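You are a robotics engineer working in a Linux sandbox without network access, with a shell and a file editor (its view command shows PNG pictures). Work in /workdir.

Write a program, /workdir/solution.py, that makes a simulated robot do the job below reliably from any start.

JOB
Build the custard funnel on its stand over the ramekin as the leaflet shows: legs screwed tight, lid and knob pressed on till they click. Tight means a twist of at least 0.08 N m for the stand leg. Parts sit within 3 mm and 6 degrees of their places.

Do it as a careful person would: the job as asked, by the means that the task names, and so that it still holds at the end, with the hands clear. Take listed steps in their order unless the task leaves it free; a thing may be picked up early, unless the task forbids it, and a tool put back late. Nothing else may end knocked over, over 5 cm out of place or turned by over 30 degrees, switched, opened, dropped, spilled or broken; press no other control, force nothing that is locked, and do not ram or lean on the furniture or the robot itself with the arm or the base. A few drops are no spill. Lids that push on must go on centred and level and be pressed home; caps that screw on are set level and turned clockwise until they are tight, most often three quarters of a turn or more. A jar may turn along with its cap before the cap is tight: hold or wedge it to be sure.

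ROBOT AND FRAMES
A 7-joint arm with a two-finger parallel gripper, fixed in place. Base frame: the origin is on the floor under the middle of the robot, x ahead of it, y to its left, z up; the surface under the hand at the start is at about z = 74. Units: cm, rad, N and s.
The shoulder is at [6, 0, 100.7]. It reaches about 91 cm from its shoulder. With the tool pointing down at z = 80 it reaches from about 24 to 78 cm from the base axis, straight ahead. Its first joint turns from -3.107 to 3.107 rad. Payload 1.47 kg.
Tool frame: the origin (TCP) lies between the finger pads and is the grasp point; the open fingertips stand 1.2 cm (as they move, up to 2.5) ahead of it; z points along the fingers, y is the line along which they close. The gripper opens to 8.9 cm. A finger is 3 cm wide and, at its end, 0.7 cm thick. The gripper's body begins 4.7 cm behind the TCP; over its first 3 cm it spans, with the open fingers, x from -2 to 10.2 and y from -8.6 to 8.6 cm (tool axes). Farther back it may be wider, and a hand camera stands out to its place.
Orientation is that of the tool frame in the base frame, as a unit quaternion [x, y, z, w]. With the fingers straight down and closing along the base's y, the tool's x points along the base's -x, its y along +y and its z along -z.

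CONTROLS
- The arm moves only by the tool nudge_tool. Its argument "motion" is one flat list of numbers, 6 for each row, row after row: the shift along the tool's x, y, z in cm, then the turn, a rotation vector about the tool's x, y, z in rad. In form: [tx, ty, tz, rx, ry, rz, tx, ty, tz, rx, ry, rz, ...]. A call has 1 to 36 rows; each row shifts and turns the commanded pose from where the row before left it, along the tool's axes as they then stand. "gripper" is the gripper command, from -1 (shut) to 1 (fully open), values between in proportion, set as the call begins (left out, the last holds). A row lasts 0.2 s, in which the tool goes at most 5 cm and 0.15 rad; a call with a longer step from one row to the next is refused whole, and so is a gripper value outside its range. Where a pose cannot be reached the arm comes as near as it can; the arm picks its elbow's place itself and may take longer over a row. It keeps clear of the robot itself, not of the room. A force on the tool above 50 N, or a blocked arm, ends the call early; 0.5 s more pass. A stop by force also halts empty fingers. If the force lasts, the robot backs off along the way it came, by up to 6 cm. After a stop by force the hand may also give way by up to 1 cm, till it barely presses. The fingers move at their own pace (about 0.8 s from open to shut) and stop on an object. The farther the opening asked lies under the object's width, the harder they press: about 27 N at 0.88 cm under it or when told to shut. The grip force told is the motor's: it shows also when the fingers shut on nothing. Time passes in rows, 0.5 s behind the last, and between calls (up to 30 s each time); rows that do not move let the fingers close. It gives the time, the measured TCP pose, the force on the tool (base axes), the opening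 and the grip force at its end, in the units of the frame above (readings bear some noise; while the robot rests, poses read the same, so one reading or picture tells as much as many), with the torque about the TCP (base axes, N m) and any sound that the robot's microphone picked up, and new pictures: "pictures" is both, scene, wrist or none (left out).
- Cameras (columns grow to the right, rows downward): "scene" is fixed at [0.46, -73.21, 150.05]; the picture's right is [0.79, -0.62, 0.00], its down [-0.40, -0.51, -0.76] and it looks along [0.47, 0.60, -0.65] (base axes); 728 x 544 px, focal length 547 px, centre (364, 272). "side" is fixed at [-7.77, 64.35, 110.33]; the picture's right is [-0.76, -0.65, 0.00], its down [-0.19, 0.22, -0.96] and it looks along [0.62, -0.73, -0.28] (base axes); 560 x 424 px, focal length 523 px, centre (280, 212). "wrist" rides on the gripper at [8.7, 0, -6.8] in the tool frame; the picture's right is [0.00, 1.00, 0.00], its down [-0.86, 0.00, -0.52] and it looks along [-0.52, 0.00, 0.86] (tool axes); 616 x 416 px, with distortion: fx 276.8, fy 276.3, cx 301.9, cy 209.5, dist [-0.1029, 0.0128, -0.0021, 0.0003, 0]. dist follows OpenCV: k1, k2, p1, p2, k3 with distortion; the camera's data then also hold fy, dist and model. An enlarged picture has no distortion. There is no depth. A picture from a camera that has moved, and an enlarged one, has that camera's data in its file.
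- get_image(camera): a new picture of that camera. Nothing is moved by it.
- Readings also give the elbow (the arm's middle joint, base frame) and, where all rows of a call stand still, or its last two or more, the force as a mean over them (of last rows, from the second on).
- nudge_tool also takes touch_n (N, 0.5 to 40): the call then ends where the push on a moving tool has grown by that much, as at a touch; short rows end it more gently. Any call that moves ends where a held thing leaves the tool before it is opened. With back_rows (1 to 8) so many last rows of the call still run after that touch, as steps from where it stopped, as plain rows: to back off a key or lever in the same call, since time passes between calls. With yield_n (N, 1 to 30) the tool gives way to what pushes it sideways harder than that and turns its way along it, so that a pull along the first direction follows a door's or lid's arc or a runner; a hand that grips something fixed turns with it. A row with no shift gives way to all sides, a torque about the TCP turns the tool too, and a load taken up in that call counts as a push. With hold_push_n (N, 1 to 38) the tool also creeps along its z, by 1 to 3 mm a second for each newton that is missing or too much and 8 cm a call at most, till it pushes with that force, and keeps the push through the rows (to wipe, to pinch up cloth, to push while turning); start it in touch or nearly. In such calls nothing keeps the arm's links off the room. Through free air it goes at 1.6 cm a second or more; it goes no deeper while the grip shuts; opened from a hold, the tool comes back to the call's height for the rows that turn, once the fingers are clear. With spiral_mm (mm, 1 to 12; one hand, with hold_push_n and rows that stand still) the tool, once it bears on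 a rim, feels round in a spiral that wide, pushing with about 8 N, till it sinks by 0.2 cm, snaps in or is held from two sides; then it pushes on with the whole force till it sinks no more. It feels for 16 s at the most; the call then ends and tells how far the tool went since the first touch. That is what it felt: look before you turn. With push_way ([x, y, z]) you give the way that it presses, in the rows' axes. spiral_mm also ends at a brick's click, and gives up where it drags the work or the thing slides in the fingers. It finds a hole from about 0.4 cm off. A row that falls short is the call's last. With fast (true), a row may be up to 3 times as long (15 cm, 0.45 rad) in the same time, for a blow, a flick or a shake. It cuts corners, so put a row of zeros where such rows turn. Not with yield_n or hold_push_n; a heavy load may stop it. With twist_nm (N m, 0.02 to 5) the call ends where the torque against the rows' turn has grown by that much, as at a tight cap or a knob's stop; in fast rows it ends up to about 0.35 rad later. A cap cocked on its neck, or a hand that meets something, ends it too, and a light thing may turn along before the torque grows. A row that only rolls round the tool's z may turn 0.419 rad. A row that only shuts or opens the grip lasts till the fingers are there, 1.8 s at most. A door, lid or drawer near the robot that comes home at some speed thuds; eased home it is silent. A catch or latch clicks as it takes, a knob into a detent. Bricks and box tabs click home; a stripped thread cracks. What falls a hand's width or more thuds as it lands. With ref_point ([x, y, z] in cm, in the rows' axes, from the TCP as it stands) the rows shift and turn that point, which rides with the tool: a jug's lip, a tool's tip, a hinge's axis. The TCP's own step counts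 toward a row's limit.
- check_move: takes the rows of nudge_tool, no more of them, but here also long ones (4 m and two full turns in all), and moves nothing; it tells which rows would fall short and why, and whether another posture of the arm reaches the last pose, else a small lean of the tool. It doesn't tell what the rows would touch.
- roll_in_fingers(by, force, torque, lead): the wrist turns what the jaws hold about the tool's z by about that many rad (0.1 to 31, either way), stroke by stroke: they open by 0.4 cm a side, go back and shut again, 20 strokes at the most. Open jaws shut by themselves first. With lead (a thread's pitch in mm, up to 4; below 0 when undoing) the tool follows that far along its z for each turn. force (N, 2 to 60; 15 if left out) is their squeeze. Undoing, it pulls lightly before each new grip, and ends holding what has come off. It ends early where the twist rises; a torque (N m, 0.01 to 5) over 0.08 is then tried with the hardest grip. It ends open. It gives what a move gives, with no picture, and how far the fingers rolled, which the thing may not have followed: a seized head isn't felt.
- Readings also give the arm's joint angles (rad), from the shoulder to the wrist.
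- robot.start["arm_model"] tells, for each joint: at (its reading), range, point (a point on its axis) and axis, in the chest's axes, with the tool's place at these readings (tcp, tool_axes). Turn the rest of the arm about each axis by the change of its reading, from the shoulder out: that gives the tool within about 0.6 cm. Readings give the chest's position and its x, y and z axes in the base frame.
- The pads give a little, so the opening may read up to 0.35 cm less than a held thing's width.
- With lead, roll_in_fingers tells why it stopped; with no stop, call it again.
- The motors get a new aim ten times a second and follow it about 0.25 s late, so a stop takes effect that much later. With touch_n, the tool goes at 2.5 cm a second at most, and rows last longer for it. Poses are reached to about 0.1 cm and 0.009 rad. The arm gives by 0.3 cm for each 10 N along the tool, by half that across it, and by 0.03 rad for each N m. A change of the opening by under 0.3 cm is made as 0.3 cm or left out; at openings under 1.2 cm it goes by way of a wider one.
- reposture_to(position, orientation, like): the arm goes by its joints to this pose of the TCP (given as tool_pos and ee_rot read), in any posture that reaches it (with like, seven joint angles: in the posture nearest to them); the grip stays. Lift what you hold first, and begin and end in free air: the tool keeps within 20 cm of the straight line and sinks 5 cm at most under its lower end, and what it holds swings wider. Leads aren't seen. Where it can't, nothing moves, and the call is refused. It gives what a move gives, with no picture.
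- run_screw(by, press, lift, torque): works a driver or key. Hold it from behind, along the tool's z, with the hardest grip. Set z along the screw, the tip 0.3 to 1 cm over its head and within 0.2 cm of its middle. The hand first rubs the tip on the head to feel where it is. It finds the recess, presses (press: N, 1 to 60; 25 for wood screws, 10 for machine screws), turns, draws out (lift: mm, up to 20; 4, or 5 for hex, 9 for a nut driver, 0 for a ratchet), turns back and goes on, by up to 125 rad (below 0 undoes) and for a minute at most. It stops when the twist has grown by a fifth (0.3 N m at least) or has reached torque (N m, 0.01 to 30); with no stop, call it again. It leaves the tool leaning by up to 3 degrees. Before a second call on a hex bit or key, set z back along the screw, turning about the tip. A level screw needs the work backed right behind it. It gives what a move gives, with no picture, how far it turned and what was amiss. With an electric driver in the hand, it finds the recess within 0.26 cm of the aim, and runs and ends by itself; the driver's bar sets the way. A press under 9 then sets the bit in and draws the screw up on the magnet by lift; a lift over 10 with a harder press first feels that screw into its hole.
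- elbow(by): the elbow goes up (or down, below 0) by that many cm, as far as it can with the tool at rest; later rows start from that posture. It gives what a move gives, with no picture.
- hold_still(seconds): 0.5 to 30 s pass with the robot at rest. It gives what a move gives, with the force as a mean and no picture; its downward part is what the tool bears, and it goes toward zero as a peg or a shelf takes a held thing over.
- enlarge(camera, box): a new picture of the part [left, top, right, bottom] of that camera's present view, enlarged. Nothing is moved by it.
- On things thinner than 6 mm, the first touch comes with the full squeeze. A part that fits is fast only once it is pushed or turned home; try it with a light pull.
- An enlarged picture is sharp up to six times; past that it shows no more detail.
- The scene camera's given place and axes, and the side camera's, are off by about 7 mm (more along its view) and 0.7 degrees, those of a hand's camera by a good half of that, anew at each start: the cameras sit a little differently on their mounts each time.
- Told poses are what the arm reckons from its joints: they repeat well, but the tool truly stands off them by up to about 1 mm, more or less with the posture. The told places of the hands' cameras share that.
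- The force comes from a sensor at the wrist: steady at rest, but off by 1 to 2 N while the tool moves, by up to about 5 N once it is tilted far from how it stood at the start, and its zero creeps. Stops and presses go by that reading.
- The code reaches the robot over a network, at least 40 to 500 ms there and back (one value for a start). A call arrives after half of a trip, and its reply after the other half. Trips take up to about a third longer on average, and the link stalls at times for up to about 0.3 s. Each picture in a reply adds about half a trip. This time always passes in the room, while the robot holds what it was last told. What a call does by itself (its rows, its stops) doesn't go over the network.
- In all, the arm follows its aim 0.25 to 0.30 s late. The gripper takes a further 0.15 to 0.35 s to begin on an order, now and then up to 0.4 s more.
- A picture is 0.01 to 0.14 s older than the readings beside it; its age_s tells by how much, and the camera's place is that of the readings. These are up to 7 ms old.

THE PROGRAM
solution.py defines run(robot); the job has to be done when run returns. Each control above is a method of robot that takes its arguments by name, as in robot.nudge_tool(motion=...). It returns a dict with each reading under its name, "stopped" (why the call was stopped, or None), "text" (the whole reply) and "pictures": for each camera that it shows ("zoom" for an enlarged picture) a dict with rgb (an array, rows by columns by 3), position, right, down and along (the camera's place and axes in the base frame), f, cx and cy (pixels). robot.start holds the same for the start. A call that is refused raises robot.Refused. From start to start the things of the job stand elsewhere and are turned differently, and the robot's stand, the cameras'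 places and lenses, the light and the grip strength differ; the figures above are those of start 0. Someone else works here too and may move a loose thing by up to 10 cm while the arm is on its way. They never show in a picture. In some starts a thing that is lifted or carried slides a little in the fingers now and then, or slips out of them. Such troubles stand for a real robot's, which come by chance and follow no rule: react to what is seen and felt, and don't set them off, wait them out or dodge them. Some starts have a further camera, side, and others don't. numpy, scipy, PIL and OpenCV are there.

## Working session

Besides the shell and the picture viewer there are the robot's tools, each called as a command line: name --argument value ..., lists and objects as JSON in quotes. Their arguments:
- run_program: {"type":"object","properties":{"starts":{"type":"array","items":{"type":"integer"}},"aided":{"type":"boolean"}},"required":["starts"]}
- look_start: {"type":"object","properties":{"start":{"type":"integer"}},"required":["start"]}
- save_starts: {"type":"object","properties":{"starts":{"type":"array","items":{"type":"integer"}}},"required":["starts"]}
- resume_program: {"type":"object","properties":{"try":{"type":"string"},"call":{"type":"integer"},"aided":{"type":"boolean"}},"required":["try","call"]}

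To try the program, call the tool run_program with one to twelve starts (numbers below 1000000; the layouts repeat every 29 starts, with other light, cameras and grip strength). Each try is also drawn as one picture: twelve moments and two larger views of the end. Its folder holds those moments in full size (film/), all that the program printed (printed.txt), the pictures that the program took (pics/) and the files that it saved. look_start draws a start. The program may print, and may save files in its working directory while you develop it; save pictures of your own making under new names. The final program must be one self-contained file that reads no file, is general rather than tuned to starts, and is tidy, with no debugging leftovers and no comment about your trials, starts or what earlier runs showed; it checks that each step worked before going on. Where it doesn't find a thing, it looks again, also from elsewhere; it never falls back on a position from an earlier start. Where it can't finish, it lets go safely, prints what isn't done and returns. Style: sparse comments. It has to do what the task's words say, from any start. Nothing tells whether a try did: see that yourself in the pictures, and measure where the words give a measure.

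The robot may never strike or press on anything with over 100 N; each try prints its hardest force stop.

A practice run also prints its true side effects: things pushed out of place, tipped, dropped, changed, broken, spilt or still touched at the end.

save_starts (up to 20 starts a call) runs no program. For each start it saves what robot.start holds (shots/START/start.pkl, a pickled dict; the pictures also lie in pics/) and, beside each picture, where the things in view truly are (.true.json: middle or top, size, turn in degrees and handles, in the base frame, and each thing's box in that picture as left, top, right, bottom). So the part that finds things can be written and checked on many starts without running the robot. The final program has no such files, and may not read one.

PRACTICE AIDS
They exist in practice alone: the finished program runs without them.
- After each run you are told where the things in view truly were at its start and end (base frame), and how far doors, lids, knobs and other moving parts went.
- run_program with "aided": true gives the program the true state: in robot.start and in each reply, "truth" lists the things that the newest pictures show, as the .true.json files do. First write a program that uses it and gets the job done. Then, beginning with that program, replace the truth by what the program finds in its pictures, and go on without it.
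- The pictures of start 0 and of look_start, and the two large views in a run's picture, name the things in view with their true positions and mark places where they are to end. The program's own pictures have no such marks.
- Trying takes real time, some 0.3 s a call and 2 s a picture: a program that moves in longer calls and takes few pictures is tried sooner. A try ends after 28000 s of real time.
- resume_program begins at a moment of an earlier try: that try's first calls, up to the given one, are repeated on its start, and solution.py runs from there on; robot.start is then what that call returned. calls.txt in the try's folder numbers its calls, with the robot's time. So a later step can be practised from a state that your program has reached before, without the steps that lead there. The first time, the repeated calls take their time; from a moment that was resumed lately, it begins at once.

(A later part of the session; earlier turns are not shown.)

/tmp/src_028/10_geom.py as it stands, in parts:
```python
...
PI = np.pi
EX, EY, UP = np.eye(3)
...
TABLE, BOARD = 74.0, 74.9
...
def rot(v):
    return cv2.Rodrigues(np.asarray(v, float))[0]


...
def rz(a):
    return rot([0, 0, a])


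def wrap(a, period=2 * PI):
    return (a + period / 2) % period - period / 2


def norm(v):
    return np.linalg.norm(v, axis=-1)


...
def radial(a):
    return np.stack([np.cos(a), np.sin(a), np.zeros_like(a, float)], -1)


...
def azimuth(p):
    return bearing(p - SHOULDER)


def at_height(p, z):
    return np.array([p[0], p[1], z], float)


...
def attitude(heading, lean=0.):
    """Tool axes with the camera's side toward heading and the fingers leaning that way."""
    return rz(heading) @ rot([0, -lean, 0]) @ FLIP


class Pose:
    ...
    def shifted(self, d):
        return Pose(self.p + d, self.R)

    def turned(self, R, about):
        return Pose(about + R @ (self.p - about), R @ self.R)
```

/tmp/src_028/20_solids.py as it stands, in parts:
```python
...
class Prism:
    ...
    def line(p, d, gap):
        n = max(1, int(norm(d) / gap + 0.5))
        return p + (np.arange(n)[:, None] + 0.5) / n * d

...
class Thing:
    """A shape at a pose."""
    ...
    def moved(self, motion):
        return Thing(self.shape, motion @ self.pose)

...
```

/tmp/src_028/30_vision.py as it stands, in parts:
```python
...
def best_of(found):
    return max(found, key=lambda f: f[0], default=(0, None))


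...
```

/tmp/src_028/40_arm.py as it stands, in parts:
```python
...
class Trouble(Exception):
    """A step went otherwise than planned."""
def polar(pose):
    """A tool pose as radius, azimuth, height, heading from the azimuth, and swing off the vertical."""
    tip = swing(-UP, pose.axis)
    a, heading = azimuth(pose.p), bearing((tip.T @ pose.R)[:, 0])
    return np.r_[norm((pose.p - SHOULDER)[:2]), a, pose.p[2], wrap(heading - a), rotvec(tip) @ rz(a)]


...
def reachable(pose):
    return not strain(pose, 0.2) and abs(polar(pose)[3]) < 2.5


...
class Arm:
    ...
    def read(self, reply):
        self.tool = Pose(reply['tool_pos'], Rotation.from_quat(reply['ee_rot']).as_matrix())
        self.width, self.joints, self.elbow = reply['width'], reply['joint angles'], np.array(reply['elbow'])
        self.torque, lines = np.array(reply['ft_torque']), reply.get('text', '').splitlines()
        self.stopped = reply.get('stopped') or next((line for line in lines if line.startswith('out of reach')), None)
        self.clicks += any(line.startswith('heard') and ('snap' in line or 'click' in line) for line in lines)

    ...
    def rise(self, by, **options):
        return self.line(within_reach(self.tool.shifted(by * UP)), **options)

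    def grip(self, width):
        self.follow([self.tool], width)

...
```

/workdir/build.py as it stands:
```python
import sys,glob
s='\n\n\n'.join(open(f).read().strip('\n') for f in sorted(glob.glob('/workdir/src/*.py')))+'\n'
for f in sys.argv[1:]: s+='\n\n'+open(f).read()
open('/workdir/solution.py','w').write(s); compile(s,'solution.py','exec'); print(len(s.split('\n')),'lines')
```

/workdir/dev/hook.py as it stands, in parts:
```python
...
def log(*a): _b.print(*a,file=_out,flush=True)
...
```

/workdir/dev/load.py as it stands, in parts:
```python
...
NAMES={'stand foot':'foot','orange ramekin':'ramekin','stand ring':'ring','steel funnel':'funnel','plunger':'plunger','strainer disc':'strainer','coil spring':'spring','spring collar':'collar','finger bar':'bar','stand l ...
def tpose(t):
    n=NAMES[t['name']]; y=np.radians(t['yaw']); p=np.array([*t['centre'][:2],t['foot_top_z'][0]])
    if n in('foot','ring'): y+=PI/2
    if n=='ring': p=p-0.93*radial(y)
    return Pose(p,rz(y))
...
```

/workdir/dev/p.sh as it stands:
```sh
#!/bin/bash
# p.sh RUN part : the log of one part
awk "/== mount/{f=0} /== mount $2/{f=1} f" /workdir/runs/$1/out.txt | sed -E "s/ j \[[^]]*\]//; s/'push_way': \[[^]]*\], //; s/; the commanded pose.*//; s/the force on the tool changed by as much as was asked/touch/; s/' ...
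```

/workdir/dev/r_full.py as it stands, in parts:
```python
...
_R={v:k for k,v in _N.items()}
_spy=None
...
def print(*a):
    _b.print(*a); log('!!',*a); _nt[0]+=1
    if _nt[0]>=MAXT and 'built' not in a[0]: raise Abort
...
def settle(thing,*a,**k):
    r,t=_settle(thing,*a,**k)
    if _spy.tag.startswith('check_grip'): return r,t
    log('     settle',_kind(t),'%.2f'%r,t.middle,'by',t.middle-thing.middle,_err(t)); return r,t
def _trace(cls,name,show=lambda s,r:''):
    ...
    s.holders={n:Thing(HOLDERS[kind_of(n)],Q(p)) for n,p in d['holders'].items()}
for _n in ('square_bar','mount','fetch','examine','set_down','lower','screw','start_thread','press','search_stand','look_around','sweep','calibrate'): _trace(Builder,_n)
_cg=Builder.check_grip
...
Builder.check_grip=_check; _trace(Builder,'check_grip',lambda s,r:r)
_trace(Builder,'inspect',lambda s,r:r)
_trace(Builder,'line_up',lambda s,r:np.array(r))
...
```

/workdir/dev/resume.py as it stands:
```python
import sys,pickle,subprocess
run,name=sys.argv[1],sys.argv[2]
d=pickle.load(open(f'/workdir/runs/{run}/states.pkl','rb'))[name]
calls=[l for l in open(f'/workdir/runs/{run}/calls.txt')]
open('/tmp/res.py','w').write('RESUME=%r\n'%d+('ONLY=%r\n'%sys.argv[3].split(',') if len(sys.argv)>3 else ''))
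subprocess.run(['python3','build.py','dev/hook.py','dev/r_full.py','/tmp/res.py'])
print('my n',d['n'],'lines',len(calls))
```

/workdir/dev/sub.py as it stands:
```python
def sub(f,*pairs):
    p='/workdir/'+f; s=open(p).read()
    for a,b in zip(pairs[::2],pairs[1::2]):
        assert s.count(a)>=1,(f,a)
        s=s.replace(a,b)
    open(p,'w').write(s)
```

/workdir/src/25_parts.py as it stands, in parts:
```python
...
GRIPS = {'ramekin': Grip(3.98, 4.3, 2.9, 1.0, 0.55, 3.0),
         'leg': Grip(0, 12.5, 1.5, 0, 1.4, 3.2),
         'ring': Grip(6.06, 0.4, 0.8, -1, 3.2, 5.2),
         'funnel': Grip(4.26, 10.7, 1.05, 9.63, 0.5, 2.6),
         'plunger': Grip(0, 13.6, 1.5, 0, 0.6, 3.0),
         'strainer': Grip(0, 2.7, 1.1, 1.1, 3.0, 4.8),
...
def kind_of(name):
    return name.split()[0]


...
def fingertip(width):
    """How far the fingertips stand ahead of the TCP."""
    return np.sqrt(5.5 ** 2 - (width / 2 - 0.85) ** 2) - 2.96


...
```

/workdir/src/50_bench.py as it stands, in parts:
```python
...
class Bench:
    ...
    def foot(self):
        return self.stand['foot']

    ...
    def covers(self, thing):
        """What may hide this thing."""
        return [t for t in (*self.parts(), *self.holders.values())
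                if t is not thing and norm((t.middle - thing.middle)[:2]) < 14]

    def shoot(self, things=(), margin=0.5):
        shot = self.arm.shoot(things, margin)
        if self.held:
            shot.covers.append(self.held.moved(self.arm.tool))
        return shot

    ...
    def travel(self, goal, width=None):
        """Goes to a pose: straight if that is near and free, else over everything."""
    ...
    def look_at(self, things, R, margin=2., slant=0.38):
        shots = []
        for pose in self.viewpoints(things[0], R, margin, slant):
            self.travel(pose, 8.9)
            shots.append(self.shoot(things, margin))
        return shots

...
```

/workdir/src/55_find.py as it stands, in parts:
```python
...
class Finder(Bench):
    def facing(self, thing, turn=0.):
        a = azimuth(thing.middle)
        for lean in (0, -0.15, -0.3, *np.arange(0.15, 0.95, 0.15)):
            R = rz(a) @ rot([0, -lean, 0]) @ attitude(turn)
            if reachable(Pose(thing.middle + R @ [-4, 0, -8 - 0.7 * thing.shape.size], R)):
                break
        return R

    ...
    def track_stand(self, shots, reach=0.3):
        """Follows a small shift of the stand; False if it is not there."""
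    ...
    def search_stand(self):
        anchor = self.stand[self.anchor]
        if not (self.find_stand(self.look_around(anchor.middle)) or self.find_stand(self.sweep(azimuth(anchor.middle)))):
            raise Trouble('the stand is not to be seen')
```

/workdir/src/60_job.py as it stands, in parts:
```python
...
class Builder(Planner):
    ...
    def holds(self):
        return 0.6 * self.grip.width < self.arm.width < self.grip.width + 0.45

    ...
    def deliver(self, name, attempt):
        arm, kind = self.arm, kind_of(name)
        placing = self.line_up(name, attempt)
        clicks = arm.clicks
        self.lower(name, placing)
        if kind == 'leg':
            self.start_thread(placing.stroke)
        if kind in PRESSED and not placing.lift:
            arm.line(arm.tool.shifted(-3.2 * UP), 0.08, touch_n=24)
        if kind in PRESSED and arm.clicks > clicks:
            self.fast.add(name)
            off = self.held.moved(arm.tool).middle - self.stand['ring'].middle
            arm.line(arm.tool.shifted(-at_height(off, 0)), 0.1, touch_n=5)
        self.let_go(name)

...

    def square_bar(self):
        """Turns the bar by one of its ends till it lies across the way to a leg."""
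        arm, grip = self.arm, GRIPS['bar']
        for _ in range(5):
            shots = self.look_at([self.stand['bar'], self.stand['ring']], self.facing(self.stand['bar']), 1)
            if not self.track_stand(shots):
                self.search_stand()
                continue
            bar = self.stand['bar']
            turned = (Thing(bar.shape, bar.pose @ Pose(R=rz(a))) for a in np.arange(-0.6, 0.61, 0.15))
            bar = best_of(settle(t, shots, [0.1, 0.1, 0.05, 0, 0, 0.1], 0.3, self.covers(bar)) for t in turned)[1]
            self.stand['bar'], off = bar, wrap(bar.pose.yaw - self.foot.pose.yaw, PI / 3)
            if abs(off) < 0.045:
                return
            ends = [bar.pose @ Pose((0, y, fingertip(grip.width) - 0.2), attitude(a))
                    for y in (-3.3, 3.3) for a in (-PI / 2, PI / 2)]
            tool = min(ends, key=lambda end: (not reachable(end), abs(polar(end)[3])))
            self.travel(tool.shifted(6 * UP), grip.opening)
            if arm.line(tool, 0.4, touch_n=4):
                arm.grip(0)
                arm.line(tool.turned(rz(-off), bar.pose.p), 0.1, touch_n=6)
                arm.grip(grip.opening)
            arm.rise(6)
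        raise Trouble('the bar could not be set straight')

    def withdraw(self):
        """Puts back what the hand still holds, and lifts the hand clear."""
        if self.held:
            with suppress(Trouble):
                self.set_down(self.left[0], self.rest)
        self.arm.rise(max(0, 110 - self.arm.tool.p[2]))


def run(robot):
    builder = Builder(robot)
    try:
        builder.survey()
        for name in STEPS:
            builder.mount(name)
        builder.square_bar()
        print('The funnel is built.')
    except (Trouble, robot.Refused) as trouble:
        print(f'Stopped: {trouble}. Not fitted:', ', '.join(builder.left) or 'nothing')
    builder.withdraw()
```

```bash
cd /workdir; cat > /tmp/cfg.py <<'EOF'
MAXT=12
_sp=Builder.spins; Builder.spins=lambda s,k: _sp(s,k)+(0.2 if k=='bar' else 0)
_dl=Builder.deliver; _done=set()
def _deliver(s,name,attempt):
    if name=='bar' and name not in _done:
        _done.add(name); arm=s.arm
        tray=min(s.trays,key=lambda t:norm(t.middle-s.held.moved(arm.tool).middle))
        m=s.held.moved(arm.tool).middle
        to=at_height(tray.pose([-7,0,0]),BOARD+7)
        arm.rise(5); t=arm.tool.shifted(to-m-5*UP+5*UP); s.travel(t.shifted(-5*UP+0*UP) if False else t)
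        m=s.held.moved(arm.tool).middle
        sgn=1 if (rot(0.9*arm.tool.R[:,0])@arm.tool.axis)@radial(azimuth(m))>0 else -1
        t=arm.tool.turned(rot(sgn*0.95*arm.tool.R[:,0]),m); arm.line(t)
        arm.line(arm.tool.shifted(-12*UP),0.3,touch_n=3); arm.rise(0.8)
        arm.grip(3.4); arm.rise(5); arm.grip(0); _spy.get_image(camera='scene')
        log('@@ now',[(t['centre'],t['tilt']) for t in _spy.T.get(_R[kind_of(name)],[])])
        raise Trouble('dropped (injected)')
    return _dl(s,name,attempt)
Builder.deliver=_deliver
EOF
python3 build.py dev/hook.py dev/r_full.py /tmp/cfg.py
```

```text
1792 lines
```

run_program --starts '[24,25,26,21]' --aided true

```text
start 24: the program ran to its end; ended at 1246 s after 538 calls; force stops 0; side effects: none; picture: runs/029_start24/film.png
truly, at the start (base frame, cm): stand foot middle [47.9, 26.5, 75.1], turned 117.0 degrees; orange ramekin middle [25.1, 31.7, 77.3], turned -21.0 degrees; stand ring middle [23.3, 52.7, 76.3], turned -47.0 degrees; steel funnel middle [38.6, 46.0, 80.8], turned -47.0 degrees; plunger middle [70.2, 24.3, 82.4], turned -45.0 degrees; strainer disc middle [59.3, 12.9, 76.6], turned 143.0 degrees; coil spring middle [56.8, -3.5, 74.6], turned -48.0 degrees; spring collar middle [79.4, 15.1, 76.1], turned -45.0 degrees; finger bar middle [72.0, 10.5, 76.2], turned -45.0 degrees; stand leg middle [30.1, 66.0, 82.7], turned -47.0 degrees; stand leg middle [34.2, 61.6, 82.7], turned -47.0 degrees; stand leg middle [38.4, 57.2, 82.7], turned -47.0 degrees; funnel lid middle [67.5, -8.0, 76.1], turned 73.0 degrees; plunger knob middle [88.8, -4.3, 75.2], turned 67.0 degrees; funnel stand board middle [29.6, 49.7, 76.7], turned -47.0 degrees; funnel leaflet middle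 [76.6, 42.8, 87.3], turned -46.0 degrees
truly, at the end (base frame, cm): stand foot middle [47.8, 26.5, 75.1], turned 117.0 degrees; orange ramekin middle [47.7, 26.5, 77.6], turned -51.0 degrees; stand ring middle [48.6, 26.0, 89.8], turned -123.0 degrees; steel funnel middle [47.9, 26.7, 86.6], turned -71.0 degrees; plunger middle [47.9, 26.7, 88.6], turned -54.0 degrees; strainer disc middle [47.9, 26.7, 90.0], turned 163.0 degrees; coil spring middle [47.9, 26.8, 89.6], turned -142.0 degrees; spring collar middle [48.0, 26.7, 91.6], turned -60.0 degrees; finger bar middle [48.0, 26.8, 94.4], turned -64.0 degrees; stand leg middle [53.3, 22.9, 83.1], turned 84.0 degrees; stand leg middle [41.9, 23.6, 83.1], turned 72.0 degrees; stand leg middle [48.1, 33.1, 83.1], turned 90.0 degrees; funnel lid middle [47.9, 26.7, 92.7], turned 120.0 degrees; plunger knob middle [47.9, 26.8, 96.4], turned -154.0 degrees; funnel stand board middle [29.6, 49.7, 76.7], turned -47.0 degrees
bar: dropped (injected)
knob: it needs another grip
The funnel is built.

start 25: the program ran to its end; ended at 1090 s after 497 calls; force stops 0; side effects: none; picture: runs/029_start25/film.png
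truly, at the start (base frame, cm): stand foot middle [34.3, -14.8, 75.1], turned 179.0 degrees; orange ramekin middle [28.4, 5.0, 77.3], turned 3.0 degrees; stand ring middle [36.3, 18.7, 76.3], turned -86.0 degrees; steel funnel middle [43.8, 3.9, 80.8], turned -86.0 degrees; plunger middle [50.3, -31.3, 82.4], turned -89.0 degrees; strainer disc middle [36.9, -31.5, 76.6], turned -133.0 degrees; coil spring middle [59.0, -49.7, 75.6], turned 75.0 degrees; spring collar middle [50.6, -44.3, 76.1], turned -89.0 degrees; finger bar middle [42.1, -42.5, 76.2], turned -89.0 degrees; stand leg middle [50.1, 24.6, 82.7], turned -86.0 degrees; stand leg middle [50.4, 18.6, 82.7], turned -86.0 degrees; stand leg middle [50.8, 12.6, 82.7], turned -86.0 degrees; funnel lid middle [29.3, -57.0, 76.1], turned 154.0 degrees; plunger knob middle [40.7, -50.5, 76.4], turned -116.0 degrees; funnel stand board middle [39.3, 12.4, 76.7], turned -86.0 degrees; funnel leaflet middle [73.6, -11.9, 87.3], turned -82.0 degrees
truly, at the end (base frame, cm): stand foot middle [34.3, -14.7, 75.1], turned 180.0 degrees; orange ramekin middle [34.3, -14.7, 77.6], turned -41.0 degrees; stand ring middle [34.3, -15.7, 89.8], turned 180.0 degrees; steel funnel middle [34.3, -14.7, 86.6], turned -124.0 degrees; plunger middle [34.3, -14.8, 88.6], turned -85.0 degrees; strainer disc middle [34.3, -14.7, 90.0], turned -127.0 degrees; coil spring middle [34.3, -14.8, 89.6], turned 77.0 degrees; spring collar middle [34.3, -14.8, 91.6], turned -86.0 degrees; finger bar middle [34.3, -14.7, 94.4], turned -60.0 degrees; stand leg middle [34.3, -21.3, 83.1], turned 0.0 degrees; stand leg middle [28.6, -11.4, 83.1], turned 18.0 degrees; stand leg middle [40.1, -11.5, 83.1], turned 41.0 degrees; funnel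 lid middle [34.3, -14.7, 92.7], turned 167.0 degrees; plunger knob middle [34.3, -14.8, 96.4], turned -105.0 degrees; funnel stand board middle [39.3, 12.4, 76.7], turned -86.0 degrees
ring: it did not come up
bar: dropped (injected)
The funnel is built.

start 26: the program ran to its end; ended at 1073 s after 482 calls; force stops 0; side effects: none; picture: runs/029_start26/film.png
truly, at the start (base frame, cm): stand foot middle [46.0, -18.9, 75.1], turned -24.0 degrees; orange ramekin middle [35.4, 0.2, 77.3], turned 2.0 degrees; stand ring middle [43.3, 16.5, 76.3], turned -89.0 degrees; steel funnel middle [50.1, 1.4, 80.8], turned -89.0 degrees; plunger middle [56.8, -37.5, 82.4], turned -90.0 degrees; strainer disc middle [37.6, -39.5, 76.6], turned 129.0 degrees; coil spring middle [45.4, -49.6, 76.5], turned 14.0 degrees; spring collar middle [56.8, -50.5, 76.1], turned -90.0 degrees; finger bar middle [48.3, -48.5, 76.2], turned -90.0 degrees; stand leg middle [57.2, 21.8, 82.7], turned -89.0 degrees; stand leg middle [57.3, 15.8, 82.7], turned -89.0 degrees; stand leg middle [57.4, 9.8, 82.7], turned -89.0 degrees; funnel lid middle [30.2, -53.5, 76.1], turned -1.0 degrees; plunger knob middle [65.2, -50.5, 75.5], turned -58.0 degrees; funnel valve board middle [45.3, -48.5, 75.6], turned -90.0 degrees
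truly, at the end (base frame, cm): stand foot middle [45.9, -18.9, 75.1], turned -25.0 degrees; orange ramekin middle [45.8, -18.9, 77.6], turned 3.0 degrees; stand ring middle [46.4, -19.7, 89.8], turned -145.0 degrees; steel funnel middle [45.8, -18.9, 86.6], turned -91.0 degrees; plunger middle [45.8, -18.9, 88.7], turned -80.0 degrees; strainer disc middle [45.8, -18.9, 90.0], turned 149.0 degrees; coil spring middle [45.8, -18.9, 89.6], turned -1.0 degrees; spring collar middle [45.8, -18.9, 91.6], turned -94.0 degrees; finger bar middle [45.8, -18.9, 94.4], turned -85.0 degrees; stand leg middle [49.6, -24.3, 83.1], turned 29.0 degrees; stand leg middle [39.3, -19.5, 83.1], turned 30.0 degrees; stand leg middle [48.7, -12.9, 83.1], turned 24.0 degrees; funnel lid middle [45.8, -18.9, 92.7], turned 33.0 degrees; plunger knob middle [45.8, -18.9, 96.4], turned -62.0 degrees; funnel stand board middle [45.9, 10.1, 76.7], turned -89.0 degrees; funnel leaflet middle [78.5, -18.9, 87.3], turned -95.0 degrees
bar: dropped (injected)
bar: it is no longer where it was
The funnel is built.

start 21: the program ran to its end; ended at 1103 s after 493 calls; force stops 0; side effects: none; picture: runs/029_start21/film.png
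truly, at the start (base frame, cm): stand foot middle [39.0, 33.1, 75.1], turned 80.0 degrees; orange ramekin middle [16.9, 38.1, 77.3], turned -45.0 degrees; stand ring middle [11.2, 54.3, 76.3], turned -45.0 degrees; steel funnel middle [26.6, 48.2, 80.8], turned -45.0 degrees; plunger middle [59.6, 27.8, 82.4], turned -45.0 degrees; strainer disc middle [41.2, 9.5, 76.6], turned 84.0 degrees; coil spring middle [71.7, 4.2, 76.5], turned -59.0 degrees; spring collar middle [68.8, 18.6, 76.1], turned -45.0 degrees; finger bar middle [61.4, 14.0, 76.2], turned -45.0 degrees; stand leg middle [17.6, 67.8, 82.7], turned -45.0 degrees; stand leg middle [21.8, 63.6, 82.7], turned -45.0 degrees; stand leg middle [26.0, 59.3, 82.7], turned -45.0 degrees; funnel lid middle [58.4, 3.8, 76.1], turned 53.0 degrees; plunger knob middle [79.0, 26.8, 75.2], turned -44.0 degrees; funnel valve board middle [59.3, 11.9, 75.6], turned -45.0 degrees; funnel leaflet middle [59.1, 57.4, 87.3], turned -47.0 degrees
truly, at the end (base frame, cm): stand foot middle [39.0, 33.0, 75.1], turned 80.0 degrees; orange ramekin middle [38.9, 33.0, 77.6], turned -85.0 degrees; stand ring middle [39.6, 33.8, 89.8], turned -40.0 degrees; steel funnel middle [39.1, 33.2, 86.6], turned -83.0 degrees; plunger middle [39.1, 33.2, 88.6], turned -21.0 degrees; strainer disc middle [39.1, 33.2, 90.0], turned 87.0 degrees; coil spring middle [39.2, 33.3, 89.6], turned -20.0 degrees; spring collar middle [39.2, 33.3, 91.6], turned -20.0 degrees; finger bar middle [39.1, 33.3, 94.4], turned -39.0 degrees; stand leg middle [41.2, 26.8, 83.1], turned 43.0 degrees; stand leg middle [32.5, 34.2, 83.1], turned 51.0 degrees; stand leg middle [43.2, 38.0, 83.1], turned 92.0 degrees; funnel lid middle [39.1, 33.2,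 92.7], turned 80.0 degrees; plunger knob middle [39.1, 33.2, 96.4], turned -53.0 degrees; funnel stand board middle [17.6, 51.6, 76.7], turned -45.0 degrees; funnel leaflet middle [59.1, 57.4, 87.3], turned -47.0 degrees
bar: dropped (injected)
The funnel is built.
```

```bash
cd /workdir; cat > dev/t_off.py <<'EOF'
exec(open('dev/load.py').read())
for run in sys.argv[1:]:
    R=pickle.load(open(f'runs/{run}/log.pkl','rb')); T={}; last=None; print(run)
    for i,r in enumerate(R):
        for t in r['truth'] or []: T[NAMES.get(t['name'],t['name'])]=t
        if (r['tag'].startswith(('inspect','square')) and (i+1==len(R) or R[i+1]['tag']!=r['tag'] or r['tag'].startswith('square') and i%2)) and 'leg' not in r['tag'] and 'ramekin' not in r['tag']:
            f=np.array(T['foot']['centre'][:2]); o=[]
            for k in ('ring','funnel','plunger','spring','collar','lid','bar','knob'):
                if k in T:
                    d=(tpose(T[k]).p[:2] if k=='ring' else np.array(T[k]['centre'][:2]))-f
                    if norm(d)<1.5: o.append('%s %+.2f %+.2f'%(k[:3],*d)+('' if k!='ring' else ' t%.1f'%T[k]['tilt']))
            print('  %-16s'%r['tag'],' | '.join(o))
print(T['foot'])
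EOF
python3 dev/t_off.py 029_start24 029_start21 029_start25; for n in 24 21; do W=150 dev/p.sh 029_start$n knob | tail -32 | grep -v "settle"; done
```

```text
029_start24
  inspect ring     rin +0.02 +0.01 t0.0
  inspect funnel   rin +0.02 +0.01 t0.0 | fun +0.10 +0.10
  inspect plunger  rin +0.02 +0.01 t0.0 | fun +0.10 +0.10 | plu +0.10 +0.10
  inspect strainer rin +0.02 +0.01 t0.0 | fun +0.10 +0.10 | plu +0.10 +0.10
  inspect spring   rin +0.02 +0.01 t0.0 | fun +0.10 +0.10 | plu +0.10 +0.10 | spr +0.10 +0.20
  inspect collar   rin +0.02 +0.01 t0.0 | fun +0.10 +0.10 | plu +0.20 +0.20 | spr +0.20 +0.20 | col +0.30 +0.20
  inspect lid      rin +0.02 +0.01 t0.0 | fun -0.10 +0.00 | plu +0.00 +0.00 | spr +0.00 +0.10 | col +0.00 +0.00 | lid -0.10 +0.00
  inspect bar      rin +0.02 +0.01 t0.0 | fun -0.10 +0.00 | plu +0.00 +0.00 | spr +0.00 +0.10 | col +0.00 +0.00 | lid -0.10 +0.00 | bar +0.00 +0.10
  inspect knob     rin +0.02 +0.01 t0.0 | fun +0.10 +0.10 | plu +0.20 +0.20 | spr +0.20 +0.20 | col +0.20 +0.20 | lid +0.10 +0.10 | bar +0.20 +0.20 | kno +0.20 +0.20
  square_bar       rin +0.02 +0.01 t0.0 | fun +0.10 +0.10 | plu +0.20 +0.20 | spr +0.20 +0.20 | col +0.20 +0.20 | lid +0.10 +0.10 | bar +0.20 +0.20 | kno +0.20 +0.20
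  square_bar       rin +0.02 +0.01 t0.0 | fun +0.10 +0.20 | plu +0.10 +0.20 | spr +0.10 +0.30 | col +0.20 +0.20 | lid +0.10 +0.20 | bar +0.20 +0.30 | kno +0.10 +0.30
029_start21
  inspect ring     rin +0.00 -0.01 t0.0
  inspect funnel   rin +0.00 -0.01 t0.0 | fun +0.10 +0.10
  inspect plunger  rin +0.00 -0.01 t0.0 | fun +0.00 +0.00 | plu +0.10 +0.00
  inspect strainer rin +0.00 -0.01 t0.0 | fun +0.10 +0.10 | plu +0.10 +0.10
  inspect spring   rin +0.00 -0.01 t0.0 | fun +0.10 +0.10 | plu +0.10 +0.10 | spr +0.20 +0.10
  inspect collar   rin +0.00 -0.01 t0.0 | fun +0.10 +0.10 | plu +0.20 +0.20 | spr +0.20 +0.20 | col +0.30 +0.30
  inspect lid      rin +0.00 -0.01 t0.0 | fun -0.10 -0.10 | plu -0.10 -0.10 | spr +0.00 -0.10 | col +0.00 -0.10 | lid -0.10 -0.10
  inspect bar      rin +0.00 -0.01 t0.0 | fun -0.10 -0.10 | plu +0.00 -0.20 | spr +0.00 -0.10 | col +0.00 -0.10 | lid -0.10 -0.10 | bar +0.00 -0.20
  inspect knob     rin +0.00 +0.09 t0.0 | fun +0.10 +0.20 | plu +0.10 +0.20 | spr +0.20 +0.30 | col +0.20 +0.30 | lid +0.10 +0.20 | bar +0.20 +0.20 | kno +0.10 +0.30
  square_bar       rin +0.00 +0.09 t0.0 | fun +0.10 +0.20 | plu +0.10 +0.20 | spr +0.20 +0.30 | col +0.20 +0.30 | lid +0.10 +0.20 | bar +0.20 +0.20 | kno +0.10 +0.30
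  square_bar       rin +0.00 +0.09 t0.0 | fun +0.10 +0.20 | plu +0.10 +0.20 | spr +0.20 +0.30 | col +0.20 +0.30 | lid +0.10 +0.20 | bar +0.10 +0.30 | kno +0.10 +0.20
  square_bar       rin +0.00 +0.09 t0.0 | fun +0.10 +0.20 | plu +0.10 +0.20 | spr +0.20 +0.30 | col +0.20 +0.30 | lid +0.10 +0.20 | bar +0.10 +0.30 | kno +0.10 +0.20
029_start25
  inspect ring     rin +0.00 -0.07 t0.0
  inspect funnel   rin +0.00 -0.07 t0.0 | fun +0.00 +0.00
  inspect plunger  rin +0.00 -0.07 t0.0 | fun -0.10 -0.10 | plu +0.00 +0.00
  inspect strainer rin +0.00 -0.07 t0.0 | fun -0.10 -0.10 | plu +0.00 +0.00
  inspect spring   rin +0.00 -0.07 t0.0 | fun -0.10 -0.10 | plu +0.00 -0.10 | spr +0.00 -0.10
  inspect collar   rin +0.00 -0.07 t0.0 | fun -0.10 -0.10 | plu +0.00 -0.10 | spr +0.00 -0.10 | col +0.00 -0.10
  inspect lid      rin -0.10 -0.07 t0.0 | fun -0.10 +0.00 | plu -0.10 +0.00 | spr -0.10 +0.00 | col -0.10 +0.00 | lid -0.10 +0.00
  inspect bar      rin -0.10 -0.07 t0.0 | fun -0.10 +0.00 | plu -0.10 +0.00 | spr +0.00 +0.00 | col -0.10 +0.00 | lid -0.10 +0.00 | bar -0.10 +0.00
  inspect knob     rin +0.00 -0.07 t0.0 | fun +0.00 +0.00 | plu +0.00 +0.00 | spr +0.10 +0.00 | col +0.10 -0.10 | lid +0.00 +0.00 | bar +0.00 +0.00 | kno +0.10 +0.00
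  square_bar       rin +0.00 -0.07 t0.0 | fun +0.00 +0.00 | plu +0.00 +0.00 | spr +0.10 +0.00 | col +0.10 -0.10 | lid +0.00 +0.00 | bar +0.00 +0.00 | kno +0.10 +0.00
  square_bar       rin +0.00 -0.07 t0.0 | fun +0.00 +0.00 | plu +0.00 -0.10 | spr +0.00 -0.10 | col +0.00 -0.10 | lid +0.00 +0.00 | bar +0.00 +0.00 | kno +0.00 -0.10
{'name': 'stand foot', 'centre': [34.3, -14.7, 75.1], 'size': [16.0, 16.0, 2.2], 'yaw': 180.0, 'tilt': 0, 'foot_top_z': [74.0, 76.2]}
 #526 t1221.5 n5 {g1.0} [41.15 29.03 101.85] F [0.8 0.3 0.1] Mz 0.0 w 8.88 
 > track_stand True 0.55 [47.81 26.68 89.91] -33.2 err [-0.01 0.18 0.11] tilt 0.6/0
 #528 t1226.1 n14 {g-0.19} [49.95 24.19 102.26] F [0.9 0.5 -0.1] Mz 0.01 w 3.56 
 #529 t1230.5 n18 {'touch_n': 4} [49.91 24.12 96.2] F [0.7 0.4 0.2] Mz 0.01 w 3.56 
 #530 t1232.1 n1 {g-1.0} [49.9 24.11 96.21] F [0.5 0. 0.2] Mz 0.03 w 1.8 
 #531 t1234.5 n8 {'touch_n': 6} [49.34 23.86 96.21] F [0.5 -0.5 0.1] Mz 0.04 w 1.8 
 #532 t1236.1 n1 {g-0.19} [49.35 23.86 96.21] F [0.8 0.7 0.] Mz 0.01 w 3.6 
 #533 t1237.3 n2 [49.27 23.84 102.24] F [0.8 0.5 -0.3] Mz 0.01 w 3.6 
 #534 t1241.4 n16 {g1.0} [47.86 19.76 103.18] F [0.8 0.5 -0.2] Mz 0.01 w 8.88 
 #536 t1243.6 n5 {g1.0} [41.32 29.15 101.93] F [0.7 0.6 -0.1] Mz 0.02 w 8.88 
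 > track_stand True 0.53 [47.82 26.68 89.91] -33.3 err [-0. 0.17 0.11] tilt 0.6/0
 > square_bar 
!! The funnel is built.
 #538 t1246.3 n5 [41.29 29.12 109.95] F [0.9 0.5 -0.2] Mz 0.01 w 8.88 
 #481 t1079.0 n5 {g1.0} [31.97 33.68 101.96] F [0. -0.1 0.1] Mz 0.0 w 8.89 
 > track_stand True 0.52 [39.01 33.1 89.83] 49.7 err [0.01 0.01 0.03] tilt 0.2/0
 #483 t1083.0 n12 {g-0.19} [42.04 31.64 102.29] F [-0.4 -0.2 0.3] Mz 0.0 w 3.63 
 #484 t1087.2 n17 {'touch_n': 4} [42.15 31.87 96.26] F [0.1 -0.3 0.3] Mz 0.0 w 3.63 
 #485 t1088.7 n1 {g-1.0} [42.14 31.84 96.27] F [-0.3 -1.2 0.7] Mz 0.03 w 1.79 
 #486 t1091.6 n11 {'touch_n': 6} [41.72 31.19 96.31] F [-0.1 -0.3 0.3] Mz 0.0 w 1.79 
 #487 t1093.2 n1 {g-0.19} [41.72 31.21 96.31] F [-0.3 -0.5 0.4] Mz 0.0 w 3.59 
 #488 t1094.3 n2 [41.59 31.16 102.28] F [0.2 0.1 0.2] Mz -0.01 w 3.59 
 #489 t1098.1 n15 {g1.0} [40.55 26.24 103.32] F [0. 0. 0.5] Mz -0.01 w 8.89 
 #491 t1100.1 n5 {g1.0} [32.11 34.02 101.97] F [-0.2 -0.1 -0.2] Mz 0.0 w 8.89 
 > track_stand True 0.54 [39.03 33.09 89.83] 49.7 err [0.02 0. 0.03] tilt 0.2/0
 > square_bar 
!! The funnel is built.
 #493 t1102.7 n5 [32.12 33.97 110.04] F [0.1 -0.4 0.7] Mz 0.0 w 8.89 
```

```bash
cd /workdir; cat > /tmp/ed.py <<'EOF'
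exec(open('dev/sub.py').read())
s=open('src/60_job.py').read()
a=s.index('    def square_bar(self):'); b=s.index('    def withdraw(self):')
s=s[:a]+'''    # ---- the last touches

    def lid_offset(self, shots):
        for name in ('lid', 'knob'):
            thing = self.stand[name]
            self.stand[name] = settle(thing, shots, [0.2, 0.2, 0, 0, 0, 0], 0.3, self.covers(thing))[1]
        return at_height(self.stand['lid'].middle - self.stand['ring'].middle, 0)

    def bar_turn(self, shots):
        bar = self.stand['bar']
        turned = (Thing(bar.shape, bar.pose @ Pose(R=rz(a))) for a in np.arange(-0.6, 0.61, 0.15))
        self.stand['bar'] = best_of(settle(t, shots, [0.1, 0.1, 0.05, 0, 0, 0.1], 0.3, self.covers(bar)) for t in turned)[1]
        return wrap(self.stand['bar'].pose.yaw - self.foot.pose.yaw, PI / 3)

    def take_hold(self, name, tool):
        """Shuts the fingers on a part of the stand; False if they met something on the way."""
        self.grip = GRIPS[name]
        self.travel(tool.shifted(6 * UP), self.grip.opening)
        if self.arm.line(tool, 0.4, touch_n=4):
            self.arm.grip(0)
        return self.holds()

    def square_bar(self, turn):
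        bar = self.stand['bar'].pose
        ends = [bar @ Pose((0, y, fingertip(GRIPS['bar'].width) - 0.2), attitude(a))
                for y in (-3.3, 3.3) for a in (-PI / 2, PI / 2)]
        tool = min(ends, key=lambda end: (not reachable(end), abs(polar(end)[3])))
        if self.take_hold('bar', tool):
            self.arm.line(tool.turned(rz(-turn), bar.p), 0.1, touch_n=6)

    def centre_funnel(self):
        arm, knob = self.arm, self.stand['knob']
        if self.take_hold('knob', Pose(knob.pose((1.1 + fingertip(GRIPS['knob'].width)) * UP), attitude(azimuth(knob.middle)))):
            for _ in range(5):
                shots = [self.shoot([self.stand['ring']], 1)]
                off = self.lid_offset(shots) if self.track_stand(shots) else 0 * UP
                if norm(off) < 0.06:
                    return
                arm.line(arm.tool.shifted(-off), 0.1, touch_n=5)

    def trim(self):
        """Sets the bar across the way to a leg, and the funnel in the middle of its ring."""
        for attempt in range(8):
            shots = self.look_at([self.stand['lid'], self.stand['ring']], self.facing(self.stand['lid']), 1)
            if not self.track_stand(shots):
                self.search_stand()
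                continue
            off, turn = self.lid_offset(shots), self.bar_turn(shots)
            if abs(turn) > 0.045:
                self.square_bar(turn)
            elif norm(off) > 0.1 + 0.03 * attempt:
                self.centre_funnel()
            else:
                return
            self.arm.grip(self.grip.opening)
            self.arm.rise(6)
        raise Trouble('the bar and the funnel could not be set straight')

'''+s[b:]
open('src/60_job.py','w').write(s)
sub('src/60_job.py',"builder.square_bar()","builder.trim()",
"""            off = self.held.moved(arm.tool).middle - self.stand['ring'].middle
            arm.line(arm.tool.shifted(-at_height(off, 0)), 0.1, touch_n=5)
""","")
sub('dev/r_full.py',"for _n in ('square_bar','mount',","for _n in ('trim','square_bar','centre_funnel','mount',","_trace(Builder,'inspect',lambda s,r:r)","for _n in ('inspect','lid_offset','bar_turn'): _trace(Builder,_n,lambda s,r:r)")
sub('dev/t_off.py',"('inspect','square')","('inspect','trim','centre')","startswith('square') and i%2","startswith('centre')")
EOF
python3 /tmp/ed.py; python3 dev/resume.py 029_start24 lid; grep -n "== mount" runs/029_start24/out.txt | tail -4; grep "== mount lid" runs/029_start2*/out.txt
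```

```text
1805 lines
my n 366 lines 538
483:== mount collar call 342
522:== mount lid call 366
564:== mount bar call 393
633:== mount knob call 441
runs/029_start21/out.txt:== mount lid call 365
runs/029_start24/out.txt:== mount lid call 366
runs/029_start25/out.txt:== mount lid call 382
runs/029_start26/out.txt:== mount lid call 352
```

```bash
cd /workdir; cat > /tmp/cfg.py <<'EOF'
MAXT=14
_sp=Builder.spins; Builder.spins=lambda s,k: _sp(s,k)+(0.2 if k=='bar' and int(sum(_spy.start['tool_pos'])*100)%3==0 else 0)
EOF
python3 build.py dev/hook.py dev/r_full.py /tmp/cfg.py
```

```text
1806 lines
```

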